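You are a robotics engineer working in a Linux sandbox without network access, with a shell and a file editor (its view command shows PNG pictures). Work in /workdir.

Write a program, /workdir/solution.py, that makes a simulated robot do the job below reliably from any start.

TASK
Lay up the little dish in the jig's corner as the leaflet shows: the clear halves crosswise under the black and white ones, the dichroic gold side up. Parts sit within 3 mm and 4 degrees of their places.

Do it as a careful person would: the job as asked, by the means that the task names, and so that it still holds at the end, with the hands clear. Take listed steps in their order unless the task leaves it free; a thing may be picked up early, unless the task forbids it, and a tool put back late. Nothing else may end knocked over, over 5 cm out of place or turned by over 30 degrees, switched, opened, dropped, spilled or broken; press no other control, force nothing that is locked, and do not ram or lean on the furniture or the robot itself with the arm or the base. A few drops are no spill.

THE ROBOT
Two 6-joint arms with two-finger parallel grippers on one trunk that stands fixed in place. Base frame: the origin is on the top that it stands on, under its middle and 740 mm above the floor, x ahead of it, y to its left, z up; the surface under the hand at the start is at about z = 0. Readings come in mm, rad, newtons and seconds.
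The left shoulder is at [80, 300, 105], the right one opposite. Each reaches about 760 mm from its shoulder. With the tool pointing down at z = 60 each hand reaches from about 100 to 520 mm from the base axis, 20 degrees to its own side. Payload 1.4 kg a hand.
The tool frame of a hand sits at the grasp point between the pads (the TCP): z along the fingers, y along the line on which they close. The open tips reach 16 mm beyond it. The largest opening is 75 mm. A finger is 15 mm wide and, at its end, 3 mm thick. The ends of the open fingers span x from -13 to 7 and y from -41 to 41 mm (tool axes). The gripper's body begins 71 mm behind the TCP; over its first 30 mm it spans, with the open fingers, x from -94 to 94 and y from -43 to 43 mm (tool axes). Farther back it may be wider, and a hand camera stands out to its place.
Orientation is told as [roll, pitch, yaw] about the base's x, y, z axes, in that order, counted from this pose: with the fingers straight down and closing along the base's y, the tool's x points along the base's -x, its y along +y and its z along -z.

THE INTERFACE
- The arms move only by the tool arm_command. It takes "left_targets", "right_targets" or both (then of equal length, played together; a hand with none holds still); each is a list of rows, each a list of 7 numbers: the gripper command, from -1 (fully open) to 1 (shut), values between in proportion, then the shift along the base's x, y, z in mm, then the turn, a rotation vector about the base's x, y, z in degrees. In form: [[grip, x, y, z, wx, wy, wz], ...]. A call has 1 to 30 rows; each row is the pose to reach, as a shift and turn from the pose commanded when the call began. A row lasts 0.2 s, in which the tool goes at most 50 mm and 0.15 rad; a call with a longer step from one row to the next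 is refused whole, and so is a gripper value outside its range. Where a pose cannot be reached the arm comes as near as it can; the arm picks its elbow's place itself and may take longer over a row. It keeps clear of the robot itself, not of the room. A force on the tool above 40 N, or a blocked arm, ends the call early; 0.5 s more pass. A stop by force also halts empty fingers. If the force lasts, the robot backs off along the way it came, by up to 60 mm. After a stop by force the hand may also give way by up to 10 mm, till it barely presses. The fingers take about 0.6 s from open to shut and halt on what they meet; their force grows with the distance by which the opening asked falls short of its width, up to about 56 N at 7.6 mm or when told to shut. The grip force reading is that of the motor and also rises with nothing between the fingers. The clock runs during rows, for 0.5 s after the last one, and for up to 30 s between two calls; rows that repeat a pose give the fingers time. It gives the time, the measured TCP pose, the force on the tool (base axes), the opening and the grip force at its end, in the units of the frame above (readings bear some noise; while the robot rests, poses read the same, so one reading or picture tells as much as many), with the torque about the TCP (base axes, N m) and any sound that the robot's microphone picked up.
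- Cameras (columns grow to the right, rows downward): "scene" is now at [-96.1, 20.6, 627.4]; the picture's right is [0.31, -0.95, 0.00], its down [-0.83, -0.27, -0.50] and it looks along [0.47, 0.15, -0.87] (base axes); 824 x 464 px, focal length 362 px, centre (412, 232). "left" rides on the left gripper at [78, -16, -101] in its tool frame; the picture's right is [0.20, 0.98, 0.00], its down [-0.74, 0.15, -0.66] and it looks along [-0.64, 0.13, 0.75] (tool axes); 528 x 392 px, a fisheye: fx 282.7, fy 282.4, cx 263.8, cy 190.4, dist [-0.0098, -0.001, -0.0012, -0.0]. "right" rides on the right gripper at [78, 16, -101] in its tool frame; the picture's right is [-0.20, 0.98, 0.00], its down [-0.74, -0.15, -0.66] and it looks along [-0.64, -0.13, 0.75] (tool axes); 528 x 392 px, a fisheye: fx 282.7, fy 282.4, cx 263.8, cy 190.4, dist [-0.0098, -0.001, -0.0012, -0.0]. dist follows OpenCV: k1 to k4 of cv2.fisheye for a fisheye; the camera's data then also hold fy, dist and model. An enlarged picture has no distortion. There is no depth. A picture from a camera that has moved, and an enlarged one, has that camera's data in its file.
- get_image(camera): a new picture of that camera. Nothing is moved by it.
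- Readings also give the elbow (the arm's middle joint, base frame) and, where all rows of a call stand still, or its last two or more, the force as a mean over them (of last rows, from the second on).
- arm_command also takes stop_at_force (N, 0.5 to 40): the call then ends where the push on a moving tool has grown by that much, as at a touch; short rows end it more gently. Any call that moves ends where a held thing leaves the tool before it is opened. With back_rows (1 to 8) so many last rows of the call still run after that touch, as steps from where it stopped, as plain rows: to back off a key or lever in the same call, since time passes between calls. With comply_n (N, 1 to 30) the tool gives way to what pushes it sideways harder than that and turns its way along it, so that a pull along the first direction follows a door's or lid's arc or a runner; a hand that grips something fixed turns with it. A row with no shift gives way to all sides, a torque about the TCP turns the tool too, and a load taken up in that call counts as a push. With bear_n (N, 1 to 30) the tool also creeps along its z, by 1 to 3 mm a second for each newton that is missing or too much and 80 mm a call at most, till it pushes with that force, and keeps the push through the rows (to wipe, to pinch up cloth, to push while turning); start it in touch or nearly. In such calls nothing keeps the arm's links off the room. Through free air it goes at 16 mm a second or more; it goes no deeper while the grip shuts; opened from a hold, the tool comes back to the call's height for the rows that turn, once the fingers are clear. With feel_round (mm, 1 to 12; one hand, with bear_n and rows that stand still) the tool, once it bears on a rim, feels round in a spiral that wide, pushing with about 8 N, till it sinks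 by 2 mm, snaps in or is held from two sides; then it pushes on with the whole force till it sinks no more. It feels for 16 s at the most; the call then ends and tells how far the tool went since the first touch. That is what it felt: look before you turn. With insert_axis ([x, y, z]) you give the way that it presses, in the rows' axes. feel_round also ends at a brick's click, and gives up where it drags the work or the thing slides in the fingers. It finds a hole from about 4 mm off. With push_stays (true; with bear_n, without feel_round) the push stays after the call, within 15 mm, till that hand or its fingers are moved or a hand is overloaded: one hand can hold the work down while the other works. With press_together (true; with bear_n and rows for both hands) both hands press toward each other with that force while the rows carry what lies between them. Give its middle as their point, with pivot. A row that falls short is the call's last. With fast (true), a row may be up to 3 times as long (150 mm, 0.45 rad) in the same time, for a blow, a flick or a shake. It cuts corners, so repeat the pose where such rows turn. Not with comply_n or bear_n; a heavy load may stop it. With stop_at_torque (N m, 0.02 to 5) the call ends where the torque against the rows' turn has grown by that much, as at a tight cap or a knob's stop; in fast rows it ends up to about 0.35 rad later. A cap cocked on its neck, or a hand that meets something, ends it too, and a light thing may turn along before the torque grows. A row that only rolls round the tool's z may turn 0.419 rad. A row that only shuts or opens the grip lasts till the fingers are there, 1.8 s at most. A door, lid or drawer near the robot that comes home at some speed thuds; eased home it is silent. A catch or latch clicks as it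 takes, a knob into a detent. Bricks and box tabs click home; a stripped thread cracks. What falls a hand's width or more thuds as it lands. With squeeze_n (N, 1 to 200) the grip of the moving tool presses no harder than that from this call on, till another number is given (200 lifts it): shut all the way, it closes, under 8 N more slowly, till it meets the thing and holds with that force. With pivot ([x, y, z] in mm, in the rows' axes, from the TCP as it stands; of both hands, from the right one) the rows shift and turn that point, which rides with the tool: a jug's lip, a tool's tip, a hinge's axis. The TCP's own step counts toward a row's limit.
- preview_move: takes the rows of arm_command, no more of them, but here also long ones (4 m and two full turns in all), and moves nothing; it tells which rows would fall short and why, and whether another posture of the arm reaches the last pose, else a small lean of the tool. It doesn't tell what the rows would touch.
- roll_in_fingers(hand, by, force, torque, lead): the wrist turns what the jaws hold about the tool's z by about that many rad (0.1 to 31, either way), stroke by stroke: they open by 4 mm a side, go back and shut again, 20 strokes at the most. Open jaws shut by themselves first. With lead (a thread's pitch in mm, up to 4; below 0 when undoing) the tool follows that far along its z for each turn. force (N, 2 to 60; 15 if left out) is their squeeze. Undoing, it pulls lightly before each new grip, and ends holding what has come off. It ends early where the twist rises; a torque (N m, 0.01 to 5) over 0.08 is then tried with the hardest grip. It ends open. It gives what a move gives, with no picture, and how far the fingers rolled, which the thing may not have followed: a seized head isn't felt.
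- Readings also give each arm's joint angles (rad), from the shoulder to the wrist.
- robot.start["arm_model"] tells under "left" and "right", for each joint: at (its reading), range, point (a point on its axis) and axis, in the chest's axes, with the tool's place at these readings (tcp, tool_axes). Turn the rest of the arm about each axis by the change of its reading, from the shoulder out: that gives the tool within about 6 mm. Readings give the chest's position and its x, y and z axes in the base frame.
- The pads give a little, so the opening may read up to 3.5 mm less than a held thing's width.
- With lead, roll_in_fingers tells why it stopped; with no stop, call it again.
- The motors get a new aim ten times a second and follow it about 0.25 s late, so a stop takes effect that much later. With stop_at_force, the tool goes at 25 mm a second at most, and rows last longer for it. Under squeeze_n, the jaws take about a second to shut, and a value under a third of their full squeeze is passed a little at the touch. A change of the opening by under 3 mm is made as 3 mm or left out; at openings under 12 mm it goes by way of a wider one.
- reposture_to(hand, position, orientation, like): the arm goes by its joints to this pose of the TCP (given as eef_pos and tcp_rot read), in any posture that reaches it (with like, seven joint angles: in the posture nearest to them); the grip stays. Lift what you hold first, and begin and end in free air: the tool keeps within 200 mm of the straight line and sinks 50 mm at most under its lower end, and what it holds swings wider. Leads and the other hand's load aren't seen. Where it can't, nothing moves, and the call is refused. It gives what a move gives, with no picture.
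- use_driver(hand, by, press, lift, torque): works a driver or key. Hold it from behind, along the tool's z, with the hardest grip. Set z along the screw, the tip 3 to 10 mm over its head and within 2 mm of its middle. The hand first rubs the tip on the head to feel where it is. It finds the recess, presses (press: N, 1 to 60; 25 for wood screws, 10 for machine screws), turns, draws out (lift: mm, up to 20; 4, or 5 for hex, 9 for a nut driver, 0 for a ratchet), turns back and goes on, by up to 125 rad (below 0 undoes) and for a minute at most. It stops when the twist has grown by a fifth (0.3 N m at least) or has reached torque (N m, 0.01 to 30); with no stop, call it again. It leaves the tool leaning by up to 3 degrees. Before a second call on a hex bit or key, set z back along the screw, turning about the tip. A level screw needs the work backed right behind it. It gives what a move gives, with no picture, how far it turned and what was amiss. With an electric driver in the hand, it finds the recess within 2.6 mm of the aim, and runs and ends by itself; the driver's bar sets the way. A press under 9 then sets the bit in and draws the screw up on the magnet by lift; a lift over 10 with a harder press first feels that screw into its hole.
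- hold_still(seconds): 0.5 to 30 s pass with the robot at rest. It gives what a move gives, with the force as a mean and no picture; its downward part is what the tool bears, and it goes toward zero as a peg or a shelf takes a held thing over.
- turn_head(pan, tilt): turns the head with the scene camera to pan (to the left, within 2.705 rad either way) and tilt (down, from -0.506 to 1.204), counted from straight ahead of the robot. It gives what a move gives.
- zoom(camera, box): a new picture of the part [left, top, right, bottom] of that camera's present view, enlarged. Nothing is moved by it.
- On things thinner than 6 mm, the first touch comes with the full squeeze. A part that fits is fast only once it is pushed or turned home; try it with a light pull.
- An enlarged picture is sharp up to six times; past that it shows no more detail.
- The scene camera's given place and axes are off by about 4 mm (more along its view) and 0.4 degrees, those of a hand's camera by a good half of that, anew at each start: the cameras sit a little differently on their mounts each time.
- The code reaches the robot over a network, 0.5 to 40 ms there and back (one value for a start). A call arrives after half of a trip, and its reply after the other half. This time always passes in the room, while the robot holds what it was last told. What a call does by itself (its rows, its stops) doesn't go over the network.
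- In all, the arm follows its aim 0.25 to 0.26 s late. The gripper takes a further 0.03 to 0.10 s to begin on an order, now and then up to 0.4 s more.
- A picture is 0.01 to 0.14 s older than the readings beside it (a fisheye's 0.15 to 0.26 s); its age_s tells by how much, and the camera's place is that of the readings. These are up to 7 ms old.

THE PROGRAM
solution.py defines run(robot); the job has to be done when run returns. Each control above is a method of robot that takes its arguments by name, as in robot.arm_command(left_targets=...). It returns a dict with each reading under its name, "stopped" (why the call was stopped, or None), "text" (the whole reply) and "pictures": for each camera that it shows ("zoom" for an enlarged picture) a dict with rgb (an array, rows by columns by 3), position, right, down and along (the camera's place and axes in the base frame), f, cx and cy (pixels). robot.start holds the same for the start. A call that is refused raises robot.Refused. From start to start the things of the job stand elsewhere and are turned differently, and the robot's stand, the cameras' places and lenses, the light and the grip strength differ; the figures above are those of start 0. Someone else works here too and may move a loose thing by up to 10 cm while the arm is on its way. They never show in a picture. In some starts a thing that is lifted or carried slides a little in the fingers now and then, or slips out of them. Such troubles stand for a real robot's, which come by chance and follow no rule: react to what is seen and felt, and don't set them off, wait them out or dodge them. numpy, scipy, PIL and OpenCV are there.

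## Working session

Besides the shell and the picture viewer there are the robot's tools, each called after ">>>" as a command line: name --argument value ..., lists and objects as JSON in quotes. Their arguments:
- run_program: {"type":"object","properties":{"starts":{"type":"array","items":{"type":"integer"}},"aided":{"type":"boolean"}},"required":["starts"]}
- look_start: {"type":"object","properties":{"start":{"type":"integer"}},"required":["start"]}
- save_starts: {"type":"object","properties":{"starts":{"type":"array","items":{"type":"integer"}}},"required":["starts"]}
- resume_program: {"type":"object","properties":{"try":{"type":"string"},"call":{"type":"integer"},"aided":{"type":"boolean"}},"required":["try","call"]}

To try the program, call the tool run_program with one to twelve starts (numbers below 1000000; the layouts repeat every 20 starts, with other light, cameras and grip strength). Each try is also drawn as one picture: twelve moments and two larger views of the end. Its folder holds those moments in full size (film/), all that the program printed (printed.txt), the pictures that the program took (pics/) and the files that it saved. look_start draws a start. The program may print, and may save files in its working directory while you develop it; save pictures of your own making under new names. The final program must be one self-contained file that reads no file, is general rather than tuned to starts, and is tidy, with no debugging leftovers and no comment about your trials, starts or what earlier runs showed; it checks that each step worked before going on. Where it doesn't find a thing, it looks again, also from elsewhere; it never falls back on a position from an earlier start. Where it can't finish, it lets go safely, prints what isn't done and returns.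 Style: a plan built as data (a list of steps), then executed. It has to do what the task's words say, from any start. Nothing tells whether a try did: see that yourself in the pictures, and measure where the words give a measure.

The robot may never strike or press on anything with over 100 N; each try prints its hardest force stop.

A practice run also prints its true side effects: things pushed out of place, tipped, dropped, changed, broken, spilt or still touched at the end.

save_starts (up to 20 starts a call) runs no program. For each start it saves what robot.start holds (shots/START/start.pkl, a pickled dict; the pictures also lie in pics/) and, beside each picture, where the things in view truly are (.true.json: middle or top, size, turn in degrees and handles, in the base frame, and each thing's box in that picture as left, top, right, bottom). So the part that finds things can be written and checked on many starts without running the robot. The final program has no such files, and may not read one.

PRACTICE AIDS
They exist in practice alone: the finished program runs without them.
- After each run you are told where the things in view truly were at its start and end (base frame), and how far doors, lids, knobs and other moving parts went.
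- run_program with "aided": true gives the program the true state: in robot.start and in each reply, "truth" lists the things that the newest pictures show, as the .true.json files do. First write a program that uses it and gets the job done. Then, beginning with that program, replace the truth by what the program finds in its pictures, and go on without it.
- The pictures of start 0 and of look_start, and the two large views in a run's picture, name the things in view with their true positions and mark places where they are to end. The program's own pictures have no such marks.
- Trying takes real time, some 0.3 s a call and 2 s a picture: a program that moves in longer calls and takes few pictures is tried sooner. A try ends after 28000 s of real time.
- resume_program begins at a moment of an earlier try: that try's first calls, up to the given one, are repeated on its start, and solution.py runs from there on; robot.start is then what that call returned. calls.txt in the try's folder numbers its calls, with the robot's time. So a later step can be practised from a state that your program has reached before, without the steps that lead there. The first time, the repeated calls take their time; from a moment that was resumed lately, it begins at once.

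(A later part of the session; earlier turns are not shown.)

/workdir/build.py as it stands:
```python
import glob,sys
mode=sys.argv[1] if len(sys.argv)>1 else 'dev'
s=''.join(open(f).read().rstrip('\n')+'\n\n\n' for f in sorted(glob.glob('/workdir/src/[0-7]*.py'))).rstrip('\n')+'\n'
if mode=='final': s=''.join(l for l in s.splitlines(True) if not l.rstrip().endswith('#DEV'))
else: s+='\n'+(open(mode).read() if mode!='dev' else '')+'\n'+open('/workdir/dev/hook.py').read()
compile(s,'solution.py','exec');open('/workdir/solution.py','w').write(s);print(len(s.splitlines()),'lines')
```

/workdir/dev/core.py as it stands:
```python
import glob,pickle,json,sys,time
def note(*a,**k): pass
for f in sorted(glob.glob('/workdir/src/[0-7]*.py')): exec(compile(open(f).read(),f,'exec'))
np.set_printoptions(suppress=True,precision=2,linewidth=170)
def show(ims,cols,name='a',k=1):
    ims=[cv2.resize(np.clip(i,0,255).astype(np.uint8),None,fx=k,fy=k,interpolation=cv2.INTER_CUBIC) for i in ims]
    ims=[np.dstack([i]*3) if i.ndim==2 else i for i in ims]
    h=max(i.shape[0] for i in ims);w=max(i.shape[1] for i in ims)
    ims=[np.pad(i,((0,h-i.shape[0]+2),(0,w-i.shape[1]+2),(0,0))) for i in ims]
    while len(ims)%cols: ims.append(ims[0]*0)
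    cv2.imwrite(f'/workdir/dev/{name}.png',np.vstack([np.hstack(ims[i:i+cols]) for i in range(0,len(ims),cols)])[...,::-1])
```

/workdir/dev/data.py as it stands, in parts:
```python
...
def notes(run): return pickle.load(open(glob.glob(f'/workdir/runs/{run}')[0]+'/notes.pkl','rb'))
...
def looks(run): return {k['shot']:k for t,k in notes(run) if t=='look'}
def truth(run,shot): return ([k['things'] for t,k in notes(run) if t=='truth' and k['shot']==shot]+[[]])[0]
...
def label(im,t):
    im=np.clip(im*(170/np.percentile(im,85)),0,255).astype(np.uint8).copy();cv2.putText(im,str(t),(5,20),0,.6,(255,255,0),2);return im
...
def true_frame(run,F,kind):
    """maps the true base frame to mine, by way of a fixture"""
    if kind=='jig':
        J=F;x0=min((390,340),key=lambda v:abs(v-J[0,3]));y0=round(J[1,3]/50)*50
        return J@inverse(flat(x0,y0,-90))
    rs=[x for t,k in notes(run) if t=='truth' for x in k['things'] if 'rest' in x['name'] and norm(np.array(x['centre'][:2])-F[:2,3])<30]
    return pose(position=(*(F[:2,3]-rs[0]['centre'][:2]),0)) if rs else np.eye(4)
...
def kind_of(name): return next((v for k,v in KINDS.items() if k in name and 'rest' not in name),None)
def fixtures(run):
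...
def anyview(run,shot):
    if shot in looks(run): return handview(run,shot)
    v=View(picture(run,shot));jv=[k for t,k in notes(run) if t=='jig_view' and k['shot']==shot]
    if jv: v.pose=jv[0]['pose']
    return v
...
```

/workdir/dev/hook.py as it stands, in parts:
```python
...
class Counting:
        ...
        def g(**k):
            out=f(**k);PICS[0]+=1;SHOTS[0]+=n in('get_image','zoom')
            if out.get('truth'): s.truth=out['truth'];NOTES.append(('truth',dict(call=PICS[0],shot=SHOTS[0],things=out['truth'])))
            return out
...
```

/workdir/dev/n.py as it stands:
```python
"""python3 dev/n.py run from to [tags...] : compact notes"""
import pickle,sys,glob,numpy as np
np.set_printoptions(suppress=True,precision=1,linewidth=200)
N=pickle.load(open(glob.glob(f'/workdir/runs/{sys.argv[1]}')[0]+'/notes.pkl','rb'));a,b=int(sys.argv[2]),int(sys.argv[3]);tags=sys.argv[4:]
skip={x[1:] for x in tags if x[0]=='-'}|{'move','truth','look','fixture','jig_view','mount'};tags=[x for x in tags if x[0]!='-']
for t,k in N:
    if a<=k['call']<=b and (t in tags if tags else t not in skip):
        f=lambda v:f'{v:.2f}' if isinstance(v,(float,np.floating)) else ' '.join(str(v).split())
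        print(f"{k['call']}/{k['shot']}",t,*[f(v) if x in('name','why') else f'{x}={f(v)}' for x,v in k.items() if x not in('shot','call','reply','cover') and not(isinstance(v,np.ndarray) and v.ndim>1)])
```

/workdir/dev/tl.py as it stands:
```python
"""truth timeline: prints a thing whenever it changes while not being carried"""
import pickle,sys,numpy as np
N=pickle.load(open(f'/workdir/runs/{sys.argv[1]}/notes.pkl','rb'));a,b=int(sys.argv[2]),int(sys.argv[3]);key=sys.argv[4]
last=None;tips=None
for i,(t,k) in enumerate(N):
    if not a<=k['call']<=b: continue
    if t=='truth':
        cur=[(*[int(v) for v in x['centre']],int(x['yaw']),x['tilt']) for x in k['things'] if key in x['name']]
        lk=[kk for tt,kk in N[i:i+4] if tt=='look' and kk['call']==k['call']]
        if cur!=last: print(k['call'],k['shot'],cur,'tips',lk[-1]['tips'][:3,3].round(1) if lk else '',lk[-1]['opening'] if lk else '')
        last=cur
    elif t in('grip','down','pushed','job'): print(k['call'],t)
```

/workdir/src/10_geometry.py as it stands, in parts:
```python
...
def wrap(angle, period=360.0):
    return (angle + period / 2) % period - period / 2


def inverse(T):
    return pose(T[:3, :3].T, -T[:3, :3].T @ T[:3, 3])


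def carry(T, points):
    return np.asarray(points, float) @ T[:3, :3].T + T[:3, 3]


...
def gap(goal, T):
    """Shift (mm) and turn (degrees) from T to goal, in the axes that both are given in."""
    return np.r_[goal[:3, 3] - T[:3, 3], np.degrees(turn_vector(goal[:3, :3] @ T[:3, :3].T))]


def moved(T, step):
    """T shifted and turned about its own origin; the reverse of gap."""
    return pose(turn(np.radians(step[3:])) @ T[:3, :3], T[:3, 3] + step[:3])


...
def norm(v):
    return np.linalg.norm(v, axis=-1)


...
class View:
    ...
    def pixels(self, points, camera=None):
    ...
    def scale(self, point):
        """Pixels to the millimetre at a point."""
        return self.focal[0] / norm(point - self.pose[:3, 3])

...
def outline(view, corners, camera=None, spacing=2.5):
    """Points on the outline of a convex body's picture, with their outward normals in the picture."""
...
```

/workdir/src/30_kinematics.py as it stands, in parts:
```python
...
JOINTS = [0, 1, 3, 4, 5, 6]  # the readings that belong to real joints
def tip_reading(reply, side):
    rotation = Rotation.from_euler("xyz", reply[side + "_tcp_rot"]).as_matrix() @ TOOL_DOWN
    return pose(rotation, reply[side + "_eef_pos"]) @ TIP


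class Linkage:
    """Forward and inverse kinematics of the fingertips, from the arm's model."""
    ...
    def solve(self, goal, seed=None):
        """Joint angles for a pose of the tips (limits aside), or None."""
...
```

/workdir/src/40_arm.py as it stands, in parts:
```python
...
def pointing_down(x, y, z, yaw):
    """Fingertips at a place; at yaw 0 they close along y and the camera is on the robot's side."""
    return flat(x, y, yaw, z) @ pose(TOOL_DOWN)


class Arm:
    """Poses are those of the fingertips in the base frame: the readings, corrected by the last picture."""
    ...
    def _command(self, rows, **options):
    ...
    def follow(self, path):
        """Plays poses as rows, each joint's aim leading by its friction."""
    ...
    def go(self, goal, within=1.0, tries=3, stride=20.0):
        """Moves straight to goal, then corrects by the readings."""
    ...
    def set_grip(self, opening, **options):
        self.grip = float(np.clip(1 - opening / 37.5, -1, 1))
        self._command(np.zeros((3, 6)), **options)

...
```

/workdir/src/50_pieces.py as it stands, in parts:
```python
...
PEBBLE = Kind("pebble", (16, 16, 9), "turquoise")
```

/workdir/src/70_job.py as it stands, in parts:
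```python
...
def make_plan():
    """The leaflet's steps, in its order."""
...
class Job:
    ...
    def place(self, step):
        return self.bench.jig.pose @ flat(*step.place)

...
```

```bash
cd /workdir && python3 dev/n.py 013_start27 280 720 state released gripped TROUBLE grasp pushed | cut -c1-250
```

```text
284/84 state errors=[('cle', -0.2, -0.2, -0.2), ('cle', -0.2, 0.2, -0.0), ('bla', 0.4, 0.2, -0.1), ('whi', 0.3, 0.3, -0.1)]
284/84 grasp broad bar side=right shift=0 angle=0 gap=8.00 lean=0 at=[ 325.2 -527.9 19. ] to=[ 375.8 -178.3 18. ]
296/87 gripped broad bar opening=11.30 off=[ 0.2 -0.4 1.1]
306/90 released broad bar at=[ 25.3 -13.9 20. ] tips=17.68
310/91 state errors=[('cle', -0.2, -0.2, -0.2), ('cle', -0.2, 0.2, -0.0), ('bla', 0.3, 0.1, 0.0), ('whi', 0.4, 0.4, -0.1), ('bro', -0.4, -0.7, 0.3)]
310/91 grasp slim bar side=right shift=0 angle=0 gap=8.00 lean=0 at=[ 268.7 -508.8 19. ] to=[ 301.8 -178.5 18. ]
325/95 gripped slim bar opening=5.00 off=[ 1. -0.5 -0.6]
335/98 released slim bar at=[ 25.3 -88.6 18.4] tips=17.86
339/99 state errors=[('cle', -0.2, -0.2, -0.2), ('cle', -0.2, 0.2, -0.0), ('bla', 0.4, 0.3, -0.1), ('whi', 0.3, -0.2, -0.0), ('bro', -0.1, -0.6, 0.3), ('sli', 0.4, 1.2, 0.3)]
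339/99 grasp oblong side=right shift=0 angle=0 gap=8.00 lean=0 at=[ 302.4 -594.5 19. ] to=[ 348.8 -178.4 18. ]
356/104 gripped oblong opening=20.20 off=[0. 0.1 0.9]
366/107 released oblong at=[ 25.2 -40.7 19.5] tips=18.45
370/108 state errors=[('cle', -0.2, -0.2, -0.2), ('cle', -0.2, 0.2, -0.0), ('bla', 0.4, 0.2, -0.0), ('whi', 0.4, 0.3, -0.1), ('bro', -0.2, -0.7, 0.4), ('sli', 0.5, 1.1, -0.3), ('obl', 1.0, 0.8, -0.8)]
370/108 grasp square side=right shift=0 angle=0 gap=8.00 lean=0 at=[ 246.1 -574.9 19. ] to=[ 321.8 -178.5 18. ]
388/113 gripped square opening=13.20 off=[-0.4 0.2 -0.1]
409/120 released square at=[ 24.3 -68.4 18.9] tips=18.95
413/121 state errors=[('cle', -0.2, -0.2, -0.2), ('cle', -0.2, 0.2, -0.0), ('bla', 0.4, 0.0, 0.1), ('whi', 0.4, 0.0, -0.0), ('bro', -0.3, -0.7, 0.6), ('sli', 0.6, 1.0, -0.3), ('obl', 1.0, 0.9, -0.1), ('squ', -1.8, 0.0, -0.6)]
413/121 grasp pebble side=right shift=0 angle=0 gap=8.00 lean=0 at=[ 228.1 -627.6 19. ] to=[ 365. -228.3 18. ]
428/125 gripped pebble opening=14.40 off=[-0.3 0.7 0.5]
446/131 released pebble at=[ 74.6 -24.9 19.7] tips=19.24
450/132 state errors=[('cle', -0.2, -0.2, -0.2), ('cle', -0.2, 0.2, -0.0), ('bla', 0.4, 0.1, 0.0), ('whi', 0.3, 0.4, -0.1), ('bro', -0.3, -0.6, 0.5), ('sli', 0.7, 0.9, -0.9), ('obl', 1.0, 1.0, -0.3), ('squ', -2.2, 0.4, -0.6), ('peb', 1.6, 1.0, 0.0)]
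450/132 grasp square side=right shift=0 angle=0 gap=8.00 lean=0 at=[ 321.4 -176.3 18. ] to=[ 321.8 -178.5 18. ]
462/135 gripped square opening=13.20 off=[0.2 0.3 0.1]
475/139 released square at=[ 24.8 -68.2 18.8] tips=18.61
479/140 state errors=[('cle', -0.2, -0.2, -0.2), ('cle', -0.2, 0.2, -0.0), ('bla', 7.5, 0.5, 0.1), ('whi', 7.5, 0.5, 0.2), ('bro', 7.5, -0.3, 0.2), ('sli', 7.0, 1.4, -0.5), ('obl', 6.7, 1.2, -1.1), ('squ', -0.8, 0.0, -1.5), ('peb', 7.1, 1.3, 0.0)]
490/143 pushed white half side=right way=7.45 tips=13.48 want=43.15 got=43.20
504/146 pushed black half side=right way=0.51 tips=12.49 want=31.03 got=31.40
509/147 state errors=[('cle', -0.2, -0.2, -0.2), ('cle', -0.2, 0.2, -0.0), ('bla', 0.6, 0.2, -0.1), ('whi', 1.1, 1.7, 0.4), ('bro', 2.8, -0.5, -0.2), ('sli', 0.9, 1.2, -0.5), ('obl', 1.7, 0.9, -0.9), ('squ', -5.9, 0.4, -2.5), ('peb', 1.9, 1.5, 0.0)]
510/148 grasp pebble side=right shift=0 angle=0 gap=8.00 lean=0 at=[ 363.5 -230.3 18. ] to=[364. 16. 0.]
528/153 gripped pebble opening=0.00 off=[ 1.1 0.4 -0.1]
529/153 TROUBLE the fingers missed the pebble
537/159 state errors=[('cle', -0.2, -0.2, -0.2), ('cle', -0.2, 0.2, -0.0), ('bla', 0.9, 0.2, 0.3), ('whi', 1.8, 0.3, -0.2), ('bro', 2.4, -0.6, -0.5), ('sli', 0.8, 1.1, -0.7), ('obl', 1.5, 0.9, -1.3), ('squ', -6.3, 0.7, -2.1), ('peb', 2.0, 1.2, 0.0)]
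537/159 grasp broad bar side=right shift=0 angle=0 gap=8.00 lean=0 at=[ 376.4 -180.7 17.9] to=[ 375.8 -178.3 18. ]
552/163 gripped broad bar opening=11.00 off=[-1. -0.6 0.6]
562/166 released broad bar at=[ 24.9 -13.9 19.3] tips=18.58
566/167 state errors=[('cle', -0.2, -0.2, -0.2), ('cle', -0.2, 0.2, -0.0), ('bla', 0.8, 1.1, 0.2), ('whi', 1.8, 1.0, -0.2), ('bro', 0.2, -0.1, -0.1), ('sli', 0.8, 8.1, -0.4), ('obl', 1.2, 8.1, 0.1), ('squ', -6.7, 6.0, -0.6), ('peb', 2.0, 1.4, 0.0)]
576/170 pushed white half side=right way=1.84 tips=12.00 want=31.31 got=31.20
590/173 pushed white half side=right way=1.00 tips=12.62 want=31.23 got=31.00
595/174 state errors=[('cle', -0.2, -0.2, -0.2), ('cle', -0.2, 0.2, -0.0), ('bla', 0.0, 1.2, -0.1), ('whi', 0.1, 0.2, -0.0), ('bro', -0.7, -0.0, 0.0), ('sli', -1.7, 8.4, -1.0), ('obl', 0.1, 8.5, -0.5), ('squ', -8.5, 7.2, 0.2), ('peb', 0.5, 1.0, 0.0)]
595/174 grasp slim bar side=right shift=10 angle=0 gap=8.00 lean=0 at=[ 293.5 -176.9 18. ] to=[ 301.8 -178.5 18. ]
607/177 gripped slim bar opening=5.00 off=[-0.3 -1. 0. ]
624/182 released slim bar at=[ 25.4 -87.7 20.9] tips=20.94
628/183 state errors=[('cle', -0.2, -0.2, -0.2), ('cle', -0.2, 0.2, -0.0), ('bla', 0.3, 21.2, 0.2), ('whi', 0.1, 0.4, -0.1), ('bro', -0.8, 9.9, 0.3), ('sli', 2.8, -0.5, -2.6), ('obl', -0.0, 18.3, -0.8), ('squ', -9.0, 16.8, -4.3), ('peb', 0.5, 1.1, 0.
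639/186 pushed white half side=right way=0.11 tips=12.30 want=27.70 got=28.10
652/189 pushed black half side=right way=21.16 tips=13.79 want=70.52 got=70.80
659/192 state errors=[('cle', -0.2, -0.2, -0.2), ('cle', -0.2, 0.2, -0.0), ('bla', 0.4, -0.0, 0.1), ('whi', 0.5, -0.3, -0.0), ('bro', -0.9, -7.0, 0.3), ('sli', 3.2, -16.2, 1.4), ('obl', 0.4, 2.0, -1.2), ('squ', -10.2, -0.5, -0.4), ('peb', 0.8, 1.0, 0
659/192 grasp broad bar side=right shift=0 angle=0 gap=8.00 lean=0 at=[ 382.9 -177.4 18. ] to=[ 375.8 -178.3 18. ]
671/195 gripped broad bar opening=11.00 off=[0.6 0.7 0.1]
684/199 released broad bar at=[ 24.5 -14.4 19. ] tips=19.78
688/200 state errors=[('cle', -0.2, -0.2, -0.2), ('cle', -0.2, 0.2, -0.0), ('bla', 0.4, 1.3, 0.1), ('whi', 0.5, 0.4, 0.0), ('bro', -0.7, 0.3, 0.5), ('sli', 3.1, -15.4, 2.0), ('obl', 0.1, 3.7, -0.4), ('squ', -9.2, 0.6, 0.3), ('peb', 0.8, 1.1, 0.0)]
688/200 grasp slim bar side=right shift=10 angle=0 gap=3.50 lean=0 at=[ 317.2 -181.6 20.2] to=[ 301.8 -178.5 18. ]
695/202 TROUBLE the slim bar has moved
703/208 state errors=[('cle', -0.2, -0.2, -0.2), ('cle', -0.2, 0.2, -0.0), ('bla', 0.4, 1.3, 0.1), ('whi', 0.5, 0.4, 0.0), ('bro', -0.6, 0.3, 0.7), ('sli', 3.3, -13.8, 3.9), ('obl', -0.2, 3.6, -1.3), ('squ', -8.9, 0.7, 0.9), ('peb', 0.8, 1.1, 0.0)]
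703/208 grasp slim bar side=right shift=0 angle=0 gap=8.00 lean=0 at=[ 315.7 -181.8 20.1] to=[ 301.8 -178.5 18. ]
715/211 gripped slim bar opening=5.00 off=[ 0.1 -0.5 0.1]
```

```bash
cd /workdir && cat > dev/lays.py <<'E'
"""each lay: hand's estimate, head's measure, truth (jig frame, less the goal)"""
exec(open('/workdir/dev/data.py').read())
np.set_printoptions(precision=1)
for d in sorted(glob.glob(f'/workdir/runs/{sys.argv[1]}')):
    run=os.path.basename(d);N=notes(run);J=fixtures(run)[0].pose;G=inverse(J)@true_frame(run,J,'jig');plan=make_plan();loads=[];side=''
    for i,(t,k) in enumerate(N):
        if t=='grasp': loads=[];side=k['side'][0]
        if t=='gripped': g=k
        if t=='load': loads.append(k['d'][:3].round(1) if k['pro']>.15 and k['contra']<.4*k['pro'] else None)
        if t!='released' or 'half' in k['name']: continue
        st=min([s for s in plan if s.kind.name==k['name']],key=lambda s:norm(k['at'][:2]-s.place[:2]));goal=np.array(st.place[:2])
        if norm(k['at'][:2]-goal)>6: continue
        jv=next((kk for tt,kk in N[i:] if tt=='jig_view'),None)
        if not jv: continue
        c=[carry(inverse(J),kk['pose'][:3,3])[:2]-goal for tt,kk in N[i:] if tt in('confirm','search') and kk['shot']==jv['shot'] and kk['name']==k['name']]
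        tr=[(carry(G,x['centre'])[:2]-goal,wrap(x['yaw']+(90 if x['size'][1]>x['size'][0] else 0)+90,st.kind.period)) for x in truth(run,jv['shot']) if kind_of(x['name']) is st.kind]
        tr=min(tr,key=lambda v:norm(v[0])) if tr else ('','')
        print(run[9:],k['call'],side,k['name'][:6].ljust(6),'hand',k['at'][:2]-goal,'z',round(k['at'][2]-18,1),'tips',round(k['tips']-18,1),'head',min(c,key=norm) if c else '','true',tr[0],tr[1] if not st.kind.is_round else '','grip',g['off'],'load',*loads)
E
python3 dev/lays.py '013_start[23][27]' | sed 's/  */ /g' | cut -c1-230; python3 dev/tl.py 013_start27 450 630 black
```

```text
27 306 r broad hand [0.3 0.1] z 2.0 tips -0.3 head [-0.4 0.7] true [-0. 0.] 0.0 grip [ 0.2 -0.4 1.1] load [-1.6 0. -0. ] [ 0.1 -0.1 -0. ]
27 335 r slim b hand [ 0.3 -0.6] z 0.4 tips -0.1 head [ 0.4 -1.2] true [1. 0.] 0.0 grip [ 1. -0.5 -0.6] load [-0.1 -0. 0. ] [-0.2 -0.1 -0. ]
27 366 r oblong hand [0.2 0.3] z 1.5 tips 0.5 head [ 1. -0.8] true [ 1. -1.] 0.0 grip [0. 0.1 0.9] load [-1. 0.1 0. ] [0.1 0.2 0. ]
27 409 r square hand [-0.7 -0.4] z 0.9 tips 1.0 head [-1.8 -0. ] true [-3. 0.] 0.0 grip [-0.4 0.2 -0.1] load None [-1.9 -0. -0. ] [-0.1 -0. 0. ]
27 446 r pebble hand [-0.4 0.1] z 1.7 tips 1.2 head [ 1.6 -1. ] true [1. 1.] grip [-0.3 0.7 0.5] load [-0.3 0. -0. ] [-0.4 0. -0. ]
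27 475 r square hand [-0.2 -0.2] z 0.8 tips 0.6 head [-0.8 -0. ] true [-1. 0.] 0.0 grip [0.2 0.3 0.1] load [-1.2 0. -0. ] [-0.1 -0. 0. ]
27 562 r broad hand [-0.1 0.1] z 1.3 tips 0.6 head [0.2 0.1] true [-0. 0.] 0.0 grip [-1. -0.6 0.6] load [-1.1 0.2 0. ] [ 0. -0.2 -0. ]
27 624 r slim b hand [0.4 0.3] z 2.9 tips 2.9 head [2.8 0.5] true [2. 0.] -1.0 grip [-0.3 -1. 0. ] load [-1.3 0.1 -0. ] [ 0.4 -0.3 -0. ]
27 684 r broad hand [-0.5 -0.4] z 1.0 tips 1.8 head [-0.7 -0.3] true [-1. -1.] 0.0 grip [0.6 0.7 0.1] load [-0.8 0.2 0. ] [ 0. -0. -0.]
27 727 r slim b hand [-0.2 -0.1] z 0.6 tips 0.6 head [ 0.4 -0.6] true [-0. 0.] 0.0 grip [ 0.1 -0.5 0.1] load [-0.6 0.1 -0. ] [ 0.2 0. -0. ]
27 752 r oblong hand [-0.4 0.3] z 0.6 tips 0.6 head [-0.5 1.4] true [-1. 1.] 0.0 grip [-0.9 0.1 -0.2] load [ 1.3 -0. -0.1] [-0.1 0.1 -0.1]
27 810 r oblong hand [ 0.4 -0.6] z 1.6 tips 1.4 head [0.2 0.1] true [-0. 0.] -1.0 grip [-1. -0.5 0.3] load [ 1.9 0.1 -0. ] [-0.4 0. -0.1]
27 912 r broad hand [0.8 0.1] z 2.3 tips 2.0 head [0.1 2.1] true [-0. 2.] 0.0 grip [0.1 1. 0.6] load [ 1.2 -0. 0. ] [-0.1 0. -0. ]
27 969 r broad hand [0.3 0.7] z 0.8 tips 2.2 head [-0.4 1.9] true [-1. 2.] 0.0 grip [0.9 0.7 0.2] load [ 1.5 -0. 0. ] [-0.1 0. -0. ]
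27 1000 r oblong hand [0.6 0.3] z 1.8 tips 1.8 head [0.6 0.6] true [-0. 1.] 1.0 grip [-1.1 0.4 0.1] load [-0.5 0. 0.1] [ 0.2 0.1 -0. ]
27 1037 r broad hand [-0.1 -0.4] z 1.0 tips 1.4 head [-0.1 -0.2] true [-0. 0.] 0.0 grip [-1.1 -0.3 -0.4] load [-0.8 -0. 0. ] [-0. 0. -0.]
32 385 r broad hand [0.2 0.5] z 2.0 tips 1.2 head [-1.1 0.8] true [-2. 1.] 0.0 grip [ 0.5 -0.2 1.2] load [-0.2 0.3 0. ] [-0.2 -0.1 -0. ]
32 416 r slim b hand [ 0. -0.4] z 2.5 tips 1.0 head [0.1 0.2] true [-0. 1.] 0.0 grip [-0.4 -0.7 0.5] load [0.1 0.2 0. ] [0. 0.1 0. ]
32 452 r oblong hand [-0.1 -0.6] z 1.5 tips 4.4 head [-0.9 -0.5] true [-1. 0.] 1.0 grip [-1. -0.5 -0.1] load [-0.3 0.2 0.1] [ 0.6 0.1 -0. ]
32 507 r square hand [ 0.2 -0.4] z 2.0 tips 0.8 head [0.2 0.4] true [0. 1.] 1.0 grip [-0.3 0.3 1.1] load [ 0.4 -0. 0. ] [-0.3 0. -0. ]
32 542 r pebble hand [-0.1 0.5] z 1.3 tips 1.9 head [-1.4 -1.4] true [-2. 0.] grip [ 1.2 0.3 -0. ] load [1.6 0. 0. ] [-0.8 0. 0. ]
32 578 r pebble hand [-0.3 0.2] z 2.0 tips 0.3 head [ 0.9 -2.8] true [ 0. -1.] grip [0.1 0.8 0.8] load [ 0.5 -0. -0. ] [-0.1 0.1 -0. ]
32 607 r pebble hand [-0.7 -0.1] z 1.0 tips 1.0 head [-1.7 -1.8] true [-2. 0.] grip [ 0.2 -0.4 0.1] load [0.5 0. 0. ] [0.4 0. 0. ]
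32 638 r pebble hand [-0.5 -0.5] z 1.4 tips 2.8 head [-1.7 -2. ] true [-2. -1.] grip [ 0.5 -0.4 -0.1] load [-0.5 0. -0. ] [0.6 0. 0. ]
32 701 r pebble hand [-0.1 -0.4] z 1.7 tips 1.2 head [-1.4 -2.3] true [-2. -1.] grip [ 0.8 -0.4 0.5] load [-0.1 0. 0. ] [0.5 0.1 0. ]
32 728 r pebble hand [0.4 0.8] z 2.5 tips 2.1 head [-0.9 -1.2] true [-1. 0.] grip [-0.5 -0.1 0.5] load [-1.3 0. -0. ] [0.5 0. 0. ]
32 753 r pebble hand [ 0. -0.4] z 1.0 tips 1.2 head [-0.7 -0.4] true [-1. 1.] grip [ 0.3 -0.1 -0.1] load [1.6 0. 0. ] [ 0.1 0. -0. ]
32 809 r pebble hand [-0.3 -0.4] z 0.2 tips 0.4 head [-1.1 -2. ] true [-2. -1.] grip [-0.8 -0.3 -0.4] load [-2.2 0. -0. ] [0.3 0. 0. ]
450 132 [(340, -175, 17, 90, 0)] tips  
459 134 [(340, -175, 16, 90, 0)] tips  
461 135 [(340, -182, 16, 90, 0)] tips  
463 135 [(340, -182, 17, 90, 0)] tips  
490 143 [(340, -176, 16, 90, 0)] tips  
490 pushed
491 143 [(340, -176, 17, 90, 0)] tips  
504 pushed
527 153 [(340, -176, 16, 90, 0)] tips  
529 153 [(340, -176, 17, 90, 0)] tips  
546 161 [(340, -176, 16, 90, 0)] tips  
549 162 [(339, -176, 16, 90, 0)] tips  
551 163 [(331, -176, 16, 90, 0)] tips  
562 166 [(331, -176, 17, 90, 0)] tips  
576 170 [(331, -175, 17, 90, 0)] tips  
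576 pushed
590 173 [(331, -175, 16, 90, 0)] tips  
590 pushed
591 173 [(331, -175, 17, 90, 0)] tips  
604 176 [(331, -175, 16, 90, 0)] tips  
606 177 [(319, -175, 16, 90, 0)] tips  
608 177 [(319, -175, 17, 90, 0)] tips  
614 179 [(319, -175, 16, 90, 0)] tips  
624 182 [(319, -175, 17, 90, 0)] tips  
```

```bash
cd /workdir && cat > dev/t23.py <<'E'
exec(open('/workdir/dev/data.py').read())
np.set_printoptions(precision=1)
R={}
for d in sorted(glob.glob(f'/workdir/runs/{sys.argv[1]}')):
    run=os.path.basename(d);N=notes(run);last={}
    for i,(t,k) in enumerate(N):
        if t!='move': continue
        s=k['side'];T=tip_reading(k['reply'],s);o=k['reply'][s+'_opening'];tm=k['reply']['time']
        if s in last and not np.any(k['last'][1:]):
            tag=N[i+1][0] if i+1<len(N) and N[i+1][0] in('released','gripped','pushed') else 'other'
            R.setdefault(tag,[]).append(gap(T,last[s][0]))
            if tag=='released' and len(sys.argv)>2: print(run[9:],k['call'],gap(T,last[s][0]),'prev cmd',last[s][3][1:],'dt',round(tm-last[s][2],1))
        last[s]=(T,o,tm,k['last'])
for k,v in R.items(): print(k,len(v),'mean',np.mean(v,0),'sd',np.std(v,0),'max',np.abs(v).max(0))
E
python3 dev/t23.py '013_start32' 1 | sed 's/  */ /g'; python3 dev/t23.py '013_*'
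```

```text
32 26 [-0.3 0. 0. 0.1 0.1 -0.1] prev cmd [ 107.4 -276.2 -10.1 -0.8 1.9 -71. ] dt 1.5
32 89 [ 0.1 -0.2 -1.4 -0.1 -0. -0.1] prev cmd [-0.5 1. -3.2 0.4 0.1 -0.3] dt 1.5
32 154 [ 0.7 1. -1.6 0.1 0.1 0.2] prev cmd [-0.3 -0.3 -1.9 -0.1 0.1 -0.1] dt 1.5
32 215 [ 0. 0.5 0. 0.2 -0. 0. ] prev cmd [ 1. 0.1 0.4 -0.1 -0.2 -0.2] dt 1.5
32 276 [ 0.2 -0.1 0. 0. 0. 0. ] prev cmd [ 1.2 0.2 1.2 0.4 -0.4 -0.1] dt 1.4
32 347 [ 0.1 -0.2 -0.4 -0. -0. -0.1] prev cmd [ 0.1 -0. 28.8 -0. -0. 0. ] dt 1.4
32 385 [ 0.2 -0.1 -0.2 -0.1 -0.1 -0. ] prev cmd [ 2.5 -0.4 2.4 0.3 -0.7 0.1] dt 1.2
32 416 [ 0.5 0.5 -1. 0.1 -0.3 -0. ] prev cmd [ 1.4 1.4 1.2 0.2 -0.2 0. ] dt 1.5
32 452 [ 0.9 0.9 2.8 0.2 -0.1 -0. ] prev cmd [ 1.3 -0.6 0.4 0. 0. 0.2] dt 1.4
32 475 [ 0. -0.1 0. 0. 0. 0. ] prev cmd [-0.3 0. 29.8 -0. -0. 0. ] dt 1.4
32 507 [ 0.3 -0.4 -0.1 -0.1 -0.1 -0. ] prev cmd [-1.3 -0.4 -1. -0.3 0.1 0.2] dt 1.3
32 542 [0.4 0.4 0.5 0. 0. 0. ] prev cmd [ 1.6 1.8 -1.1 0.2 -0.2 -0.4] dt 1.5
32 578 [-0.7 -0.3 -1. -0.1 0.1 -0. ] prev cmd [-1.3 -0.2 -2.7 -0.3 -0.2 0.1] dt 1.4
32 607 [ 0. -0.1 0. 0. 0. 0. ] prev cmd [-1.2 -0.1 -0.1 -0. 0.3 0.1] dt 1.3
32 638 [ 0.3 0.8 1.3 0.2 -0.2 -0. ] prev cmd [-0.3 0.2 1.1 -0. -0.1 0. ] dt 1.5
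32 701 [-0.4 -0. -0.1 -0.1 0.1 0. ] prev cmd [ 1.1 -2. 1.4 -0.1 -0.2 -0.1] dt 1.4
32 728 [ 0.4 0.6 0.1 0.1 0.2 -0.1] prev cmd [-0.3 2. 1.5 0.2 0.1 0.4] dt 1.5
32 753 [ 0.4 -0.4 -0. -0.1 -0.1 -0.2] prev cmd [ 0.8 0.8 -6.7 0.3 -0.3 -0. ] dt 1.8
32 809 [-0.2 0.4 -0.2 0.1 -0.1 0.1] prev cmd [ 1.6 -0.8 1.4 -0.2 0.1 -0.3] dt 1.2
other 89 mean [ 0. 0.1 -0.3 0. 0. 0. ] sd [0.7 0.8 0.7 0.2 0.2 0.2] max [2.2 3.1 2.7 1. 0.8 0.6]
gripped 21 mean [ 0. -0. 0. 0. 0. -0.] sd [0. 0.1 0. 0. 0. 0. ] max [0.1 0.4 0.1 0. 0. 0.1]
released 19 mean [ 0.2 0.2 -0.1 0. -0. -0. ] sd [0.4 0.4 0.9 0.1 0.1 0.1] max [0.9 1. 2.8 0.2 0.3 0.2]
pushed 12 mean [-1.7 -1.5 0.1 -0.4 0.4 0.1] sd [1.5 1.4 0.2 0.4 0.4 0.1] max [3.8 3.1 0.5 0.8 0.9 0.4]
other 320 mean [ 0.2  0.2 -0.1  0.  -0.  -0. ] sd [0.8 0.8 0.6 0.2 0.2 0.2] max [4.9 4.2 3.4 1.2 1.3 0.6]
gripped 49 mean [-0. -0.  0. -0.  0.  0.] sd [0.1 0.1 0.  0.  0.  0. ] max [0.4 0.4 0.1 0.2 0.1 0.1]
released 46 mean [ 0.1  0.  -0.   0.  -0.  -0. ] sd [0.6 0.5 0.7 0.1 0.1 0.1] max [2.  1.3 2.8 0.4 0.5 0.2]
pushed 47 mean [-1.7 -1.6  0.1 -0.4  0.4  0.1] sd [1.8 1.6 0.5 0.4 0.4 0.1] max [7.3 4.7 1.3 1.5 1.7 0.5]
```

```bash
cd /workdir && cat > dev/x_settle.py <<'E'
def run(robot):
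    rng=np.random.default_rng(0)
    arm=Arm(robot,'right');arm.go(pointing_down(340,-40,60,60),tries=1)
    def P(r): return tip_reading(r,'right')[:3,3]
    for mode in ('hold','zero','long','grip'):
        out=[]
        for k in range(14):
            d=np.r_[rng.normal(0,1.2,2),rng.choice([-7,-1.5,1.5,7]) if k%2 else rng.normal(0,1),rng.normal(0,.2,3)]
            goal=moved(arm.pose,d)
            if mode=='long': arm.follow([goal]*6)
            else: arm.follow([goal])
            ps=[P(arm.reply)]
            for j in range(4):
                if mode=='hold': r=robot.hold_still(seconds=.5)
                elif mode=='grip': arm.set_grip(30+10*(j%2));r=arm.reply
                else: arm._command(np.zeros((1,6)));r=arm.reply
                ps.append(P(r))
            arm._command(np.zeros((1,6)));ps.append(P(arm.reply))
            out.append(np.vstack([ps[0]-goal[:3,3],np.diff(ps,axis=0),ps[-1]-goal[:3,3]]))
        out=np.array(out);print(mode,*[np.sqrt((out[:,j]**2).mean(0)).round(2).tolist() for j in range(7)])
E
python3 build.py dev/x_settle.py
```

```text
1580 lines
```

>>> run_program --starts '[32]' --aided true

```text
start 32: the program ran to its end; ended at 328 s after 337 calls; force stops 0; side effects: none; picture: runs/014_start32/film.png
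truly, at the start (base frame, mm): clear glass half middle [274.0, 355.0, 21.0], turned -108.0 degrees; clear glass half middle [246.0, 270.0, 21.0], turned -108.0 degrees; black glass half middle [218.0, 184.0, 21.0], turned -108.0 degrees; white glass half middle [322.0, -216.0, 21.0], turned -94.0 degrees; broad dichroic bar middle [347.0, -299.0, 21.0], turned -94.0 degrees; slim dichroic bar middle [287.0, -295.0, 21.0], turned -94.0 degrees; dichroic oblong middle [342.0, -369.0, 21.0], turned -94.0 degrees; little dichroic square middle [282.0, -365.0, 21.0], turned -94.0 degrees; turquoise frit pebble middle [339.0, -425.0, 23.0], turned -94.0 degrees; turquoise frit pebble middle [279.0, -421.0, 23.0], turned -94.0 degrees; ribbed offcut rest middle [316.0, -315.0, 10.0], turned -94.0 degrees; ribbed sheet rest middle [246.0, 270.0, 10.0], turned -108.0 degrees; sealed aqua frit jar middle [630.0, -420.0, 48.0], turned -102.0 degrees; lay-up leaflet middle [557.0, -12.0, 133.0], turned -80.0 degrees; sealed ivory frit jar middle [660.0, -520.0, 48.0], turned -82.0 degrees
truly, at the end (base frame, mm): clear glass half middle [274.0, 355.0, 21.0], turned -108.0 degrees; clear glass half middle [246.0, 270.0, 21.0], turned -108.0 degrees; black glass half middle [218.0, 184.0, 21.0], turned -108.0 degrees; white glass half middle [322.0, -216.0, 21.0], turned -94.0 degrees; turquoise frit pebble middle [279.0, -421.0, 23.0], turned -94.0 degrees; ribbed sheet rest middle [246.0, 270.0, 10.0], turned -108.0 degrees; lay-up leaflet middle [557.0, -12.0, 133.0], turned -80.0 degrees; ribbed offcut rest middle [316.0, -315.0, 10.0], turned -94.0 degrees
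hold [0.52, 0.66, 1.14] [0.07, 0.08, 0.06] [0.0, 0.0, 0.0] [0.03, 0.03, 0.04] [0.04, 0.05, 0.0] [0.03, 0.03, 0.0] [0.52, 0.63, 1.11]
zero [0.74, 0.75, 1.44] [0.09, 0.09, 0.05] [0.03, 0.03, 0.03] [0.04, 0.03, 0.03] [0.04, 0.04, 0.04] [0.03, 0.05, 0.03] [0.76, 0.79, 1.42]
long [0.65, 0.56, 1.53] [0.05, 0.05, 0.05] [0.0, 0.0, 0.03] [0.01, 0.0, 0.05] [0.07, 0.09, 0.06] [0.06, 0.06, 0.08] [0.62, 0.58, 1.5]
grip [0.7, 0.48, 1.13] [0.36, 0.18, 0.8] [0.34, 0.36, 1.07] [0.22, 0.16, 0.58] [0.16, 0.18, 0.48] [0.0, 0.01, 0.04] [0.69, 0.54, 1.39]
```

```bash
cd /workdir && cat > dev/t24.py <<'E'
exec(open('/workdir/dev/data.py').read())
import pickle
start=pickle.load(open(glob.glob('/workdir/shots/*/start.pkl')[0],'rb'));Lk=Linkage(start,'right')
np.set_printoptions(precision=1)
N=[k for t,k in notes('014_start32') if t=='move'];prev=None
for k in N[-48:]:
    T=tip_reading(k['reply'],'right');q=Lk.solve(T,np.array(k['reply']['right_joint angles'])[JOINTS])
    if prev is not None: print(k['call'],'g',round(k['last'][0],2),'cmd',k['last'][1:4],'d',gap(T,prev[0])[:3],'dq(mrad)',(q-prev[1])*1000,'dt',round(k['reply']['time']-prev[2],1),k['reply']['right_opening'])
    prev=T,q,k['reply']['time']
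E
python3 dev/t24.py | sed 's/  */ /g'
```

```text
291 g 0.2 cmd [0. 0. 0.] d [-0.1 -0.2 1. ] dq(mrad) [-0.2 -4.3 2.2 -1.1 0.1 0.8] dt 1.3 30.2
292 g -0.07 cmd [0. 0. 0.] d [ 0.2 0. -0. ] dq(mrad) [-0.6 -1.5 2. -2.4 -0.6 -0.6] dt 1.2 40.3
293 g 0.2 cmd [0. 0. 0.] d [0.1 0. 0. ] dq(mrad) [-0.2 0.3 -0.5 0.2 -0. -0.2] dt 1.3 30.2
294 g -0.07 cmd [0. 0. 0.] d [-0.1 0.1 0. ] dq(mrad) [ 0.3 -0. 0. -0. 0. 0.3] dt 1.4 40.3
295 g -0.07 cmd [0. 0. 0.] d [0. 0. 0.] dq(mrad) [0. 0. 0. 0. 0. 0.] dt 0.7 40.3
296 g -0.07 cmd [-0. -0.8 7.7] d [-0.2 -0.7 4.6] dq(mrad) [ 0.1 -0.2 -17.7 19.2 2.5 0.1] dt 0.9 40.3
297 g 0.2 cmd [0. 0. 0.] d [ 0.3 -0.2 0.1] dq(mrad) [ 0.4 -0.6 0.5 -0.7 2.9 -0.6] dt 1.2 30.2
298 g -0.07 cmd [0. 0. 0.] d [0.8 0.6 3.1] dq(mrad) [ -1.3 -0.9 -11.9 7. -1.7 0.7] dt 1.3 40.3
299 g 0.2 cmd [0. 0. 0.] d [-0.4 -0.4 -0.5] dq(mrad) [ 0.2 3.5 -2.7 4.3 0.4 0.1] dt 1.4 30.2
300 g -0.07 cmd [0. 0. 0.] d [ 0. -0.2 -0.3] dq(mrad) [-0.3 -0.8 2.4 -1.6 -0. -0.3] dt 1.3 40.3
301 g -0.07 cmd [0. 0. 0.] d [0. 0. 0.] dq(mrad) [0. 0. 0. 0. 0. 0.] dt 0.8 40.3
302 g -0.07 cmd [-1.2 1.4 -2.9] d [-1.9 1. -1.2] dq(mrad) [ 6.6 0.3 5. -2. 3. 3.6] dt 0.9 40.3
303 g 0.2 cmd [0. 0. 0.] d [ 0.2 0.1 -0. ] dq(mrad) [-0.4 -1.1 1.5 -2.2 -0.5 -0.4] dt 1.4 30.2
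304 g -0.07 cmd [0. 0. 0.] d [0.1 0. 0. ] dq(mrad) [-0.2 0.3 -0.5 0.2 0. -0.2] dt 1.1 40.3
305 g 0.2 cmd [0. 0. 0.] d [ 0. 0. -0.1] dq(mrad) [-0. -0. 0.5 -0.4 -0. -0. ] dt 1.4 30.2
306 g -0.07 cmd [0. 0. 0.] d [0. 0. 0.] dq(mrad) [ 0. 0. -0. 0. 0. 0.] dt 1.3 40.3
307 g -0.07 cmd [0. 0. 0.] d [0. 0. 0.] dq(mrad) [0. 0. 0. 0. 0. 0.] dt 0.8 40.3
308 g -0.07 cmd [-1.2 0.6 -5.9] d [-0.3 0.6 -6.8] dq(mrad) [ 1.8 1.2 25.5 -24.8 0.5 1.8] dt 0.9 40.3
309 g 0.2 cmd [0. 0. 0.] d [-0.4 0.2 0. ] dq(mrad) [ 0.4 0.7 -0.9 1.1 0.3 7.4] dt 1.3 30.2
310 g -0.07 cmd [0. 0. 0.] d [ 0. -0.1 0. ] dq(mrad) [-0.2 -0.3 0.5 -0.2 0. -0.2] dt 1.4 40.3
311 g 0.2 cmd [0. 0. 0.] d [ 0. -0.1 -0.1] dq(mrad) [-0.2 -0.3 0.9 -0.6 -0. -0.2] dt 1.3 30.2
312 g -0.07 cmd [0. 0. 0.] d [0.1 0. 0. ] dq(mrad) [-0.2 0.3 -0.5 0.2 0. -0.2] dt 1.4 40.3
313 g -0.07 cmd [0. 0. 0.] d [0. 0. 0.] dq(mrad) [0. 0. 0. 0. 0. 0.] dt 0.7 40.3
314 g -0.07 cmd [0.8 1.4 0.7] d [ 0.8 1. -0.3] dq(mrad) [ 2. -0.3 0.9 -5.8 3.8 2. ] dt 1.0 40.3
315 g 0.2 cmd [0. 0. 0.] d [ 0.4 0.4 -0.5] dq(mrad) [ 1.3 -0.9 3.1 -4.9 2.4 -0.7] dt 1.1 30.2
316 g -0.07 cmd [0. 0. 0.] d [-0. -0.2 0.2] dq(mrad) [-0.9 2.1 -3.8 4.1 -1.4 -0.9] dt 1.4 40.3
317 g 0.2 cmd [0. 0. 0.] d [-0.3 0.3 -0.9] dq(mrad) [ 2.7 -0.3 4.2 -4. 4.1 2.7] dt 1.3 30.2
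318 g -0.07 cmd [0. 0. 0.] d [-0. 0.1 -0. ] dq(mrad) [-1.7 0.5 -1. 0.6 -4.1 0.3] dt 1.3 40.3
319 g -0.07 cmd [0. 0. 0.] d [0. 0. 0.] dq(mrad) [0. 0. 0. 0. 0. 0.] dt 0.8 40.3
320 g -0.07 cmd [ 0.2 -0.3 2.1] d [-0.1 -0.8 0.9] dq(mrad) [-1.4 -0.3 -2.7 5.2 -0.4 -1.4] dt 0.9 40.3
321 g 0.2 cmd [0. 0. 0.] d [-0.2 0.3 0.8] dq(mrad) [ 0.9 -3. 1.1 -1.2 0.2 0.9] dt 1.4 30.2
322 g -0.07 cmd [0. 0. 0.] d [-0. -0.2 -0. ] dq(mrad) [-1.9 -2.2 3.2 -2. -3.4 -1.9] dt 1.3 40.3
323 g 0.2 cmd [0. 0. 0.] d [0.4 0.1 0.5] dq(mrad) [ 0.3 1.2 -3.8 2.1 1.9 0.3] dt 1.4 30.2
324 g -0.07 cmd [0. 0. 0.] d [0.4 0.5 1.7] dq(mrad) [ 0.2 -0.1 -7. 4. 0.2 0.3] dt 1.3 40.3
325 g -0.07 cmd [0. 0. 0.] d [-0. -0. -0.1] dq(mrad) [ 0.2 2.1 -2.6 2.4 0.5 0.2] dt 0.8 40.3
326 g -0.07 cmd [-1.1 1.8 -1.8] d [-0.6 1.1 -0. ] dq(mrad) [ 2.7 -0.5 0.5 -1.9 -0.5 2.7] dt 0.9 40.3
327 g 0.2 cmd [0. 0. 0.] d [-0.6 -0.1 -1.5] dq(mrad) [-0.5 -1.7 8.7 -6.2 -2.9 1.5] dt 1.4 30.2
328 g -0.07 cmd [0. 0. 0.] d [0.1 0. 1.2] dq(mrad) [-0.2 0.6 -5.7 5.1 0. -0.2] dt 1.3 40.3
329 g 0.2 cmd [0. 0. 0.] d [ 0. 0. -0.] dq(mrad) [-0.1 -1.1 1.5 -1.4 -0.3 -0.1] dt 1.4 30.2
330 g -0.07 cmd [0. 0. 0.] d [0. 0.1 0.1] dq(mrad) [ 0.2 0.4 -1. 0.6 0. 0.2] dt 1.1 40.3
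331 g -0.07 cmd [0. 0. 0.] d [0. 0. 0.] dq(mrad) [0. 0. 0. 0. 0. 0.] dt 0.7 40.3
332 g -0.07 cmd [-0.2 -2. 1.6] d [-0. -0.5 -0.2] dq(mrad) [-0.8 -0.6 1.9 -0.3 0.3 -0.8] dt 1.0 40.3
333 g 0.2 cmd [0. 0. 0.] d [-0.2 0.1 0. ] dq(mrad) [ 0.5 -0.3 0.5 -0.2 0. 0.5] dt 1.3 30.2
334 g -0.07 cmd [0. 0. 0.] d [ 0.3 -0.3 0. ] dq(mrad) [-1. 0. -0. 0. -0. -1.] dt 1.2 40.3
335 g 0.2 cmd [0. 0. 0.] d [-0.2 0.2 0. ] dq(mrad) [ 0.7 -0. 0. -0. 0. 0.7] dt 1.3 30.2
336 g -0.07 cmd [0. 0. 0.] d [ 0.1 -0.2 0. ] dq(mrad) [-0.5 -0.3 0.5 -0.2 -0. -0.5] dt 1.4 40.3
337 g -0.07 cmd [0. 0. 0.] d [0. 0. 0.] dq(mrad) [0. 0. 0. 0. 0. 0.] dt 0.7 40.3
```

```bash
cd /workdir && cat > dev/t25.py <<'E'
exec(open('/workdir/dev/data.py').read())
ims=[]
def crop(v,T,kind,r=22,k=6):
    c=v.pixels(carry(T,[0,0,4.]));r=int(14*v.scale(T[:3,3]));k=300/(2*r)
    M=np.array([[k,0,150-k*c[0]],[0,k,150-k*c[1]]]);im=label(cv2.warpAffine(v.rgb,M,(300,300),flags=cv2.INTER_CUBIC),'')
    pts,_=outline(v,carry(T,kind.shape),spacing=1.5)
    for u in (v.pixels(pts)-c)*k+150: cv2.circle(im,(int(u[0]),int(u[1])),1,(255,0,0),-1)
    return im
run='013_start32';N=notes(run)
cs=[k for t,k in N if t=='confirm' and k['name']=='pebble']
L=looks(run);hs=[k for k in cs if k['shot'] in L];js=[k for k in cs if k['shot'] not in L]
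for k in hs[:4]+hs[-2:]+js[:1]+js[-1:]: ims.append(crop(anyview(run,k['shot']),k['pose'],PEBBLE))
show(ims,4)
print([x for t,k in N if t=='truth' for x in k['things'] if 'pebble' in x['name']][-1])
E
python3 dev/t25.py
```

```text
{'name': 'turquoise frit pebble', 'centre': [316.0, -24.0, 22.0], 'size': [16.0, 16.0, 9.0], 'yaw': -91.0, 'tilt': 0, 'foot_top_z': [18.0, 27.0]}
```

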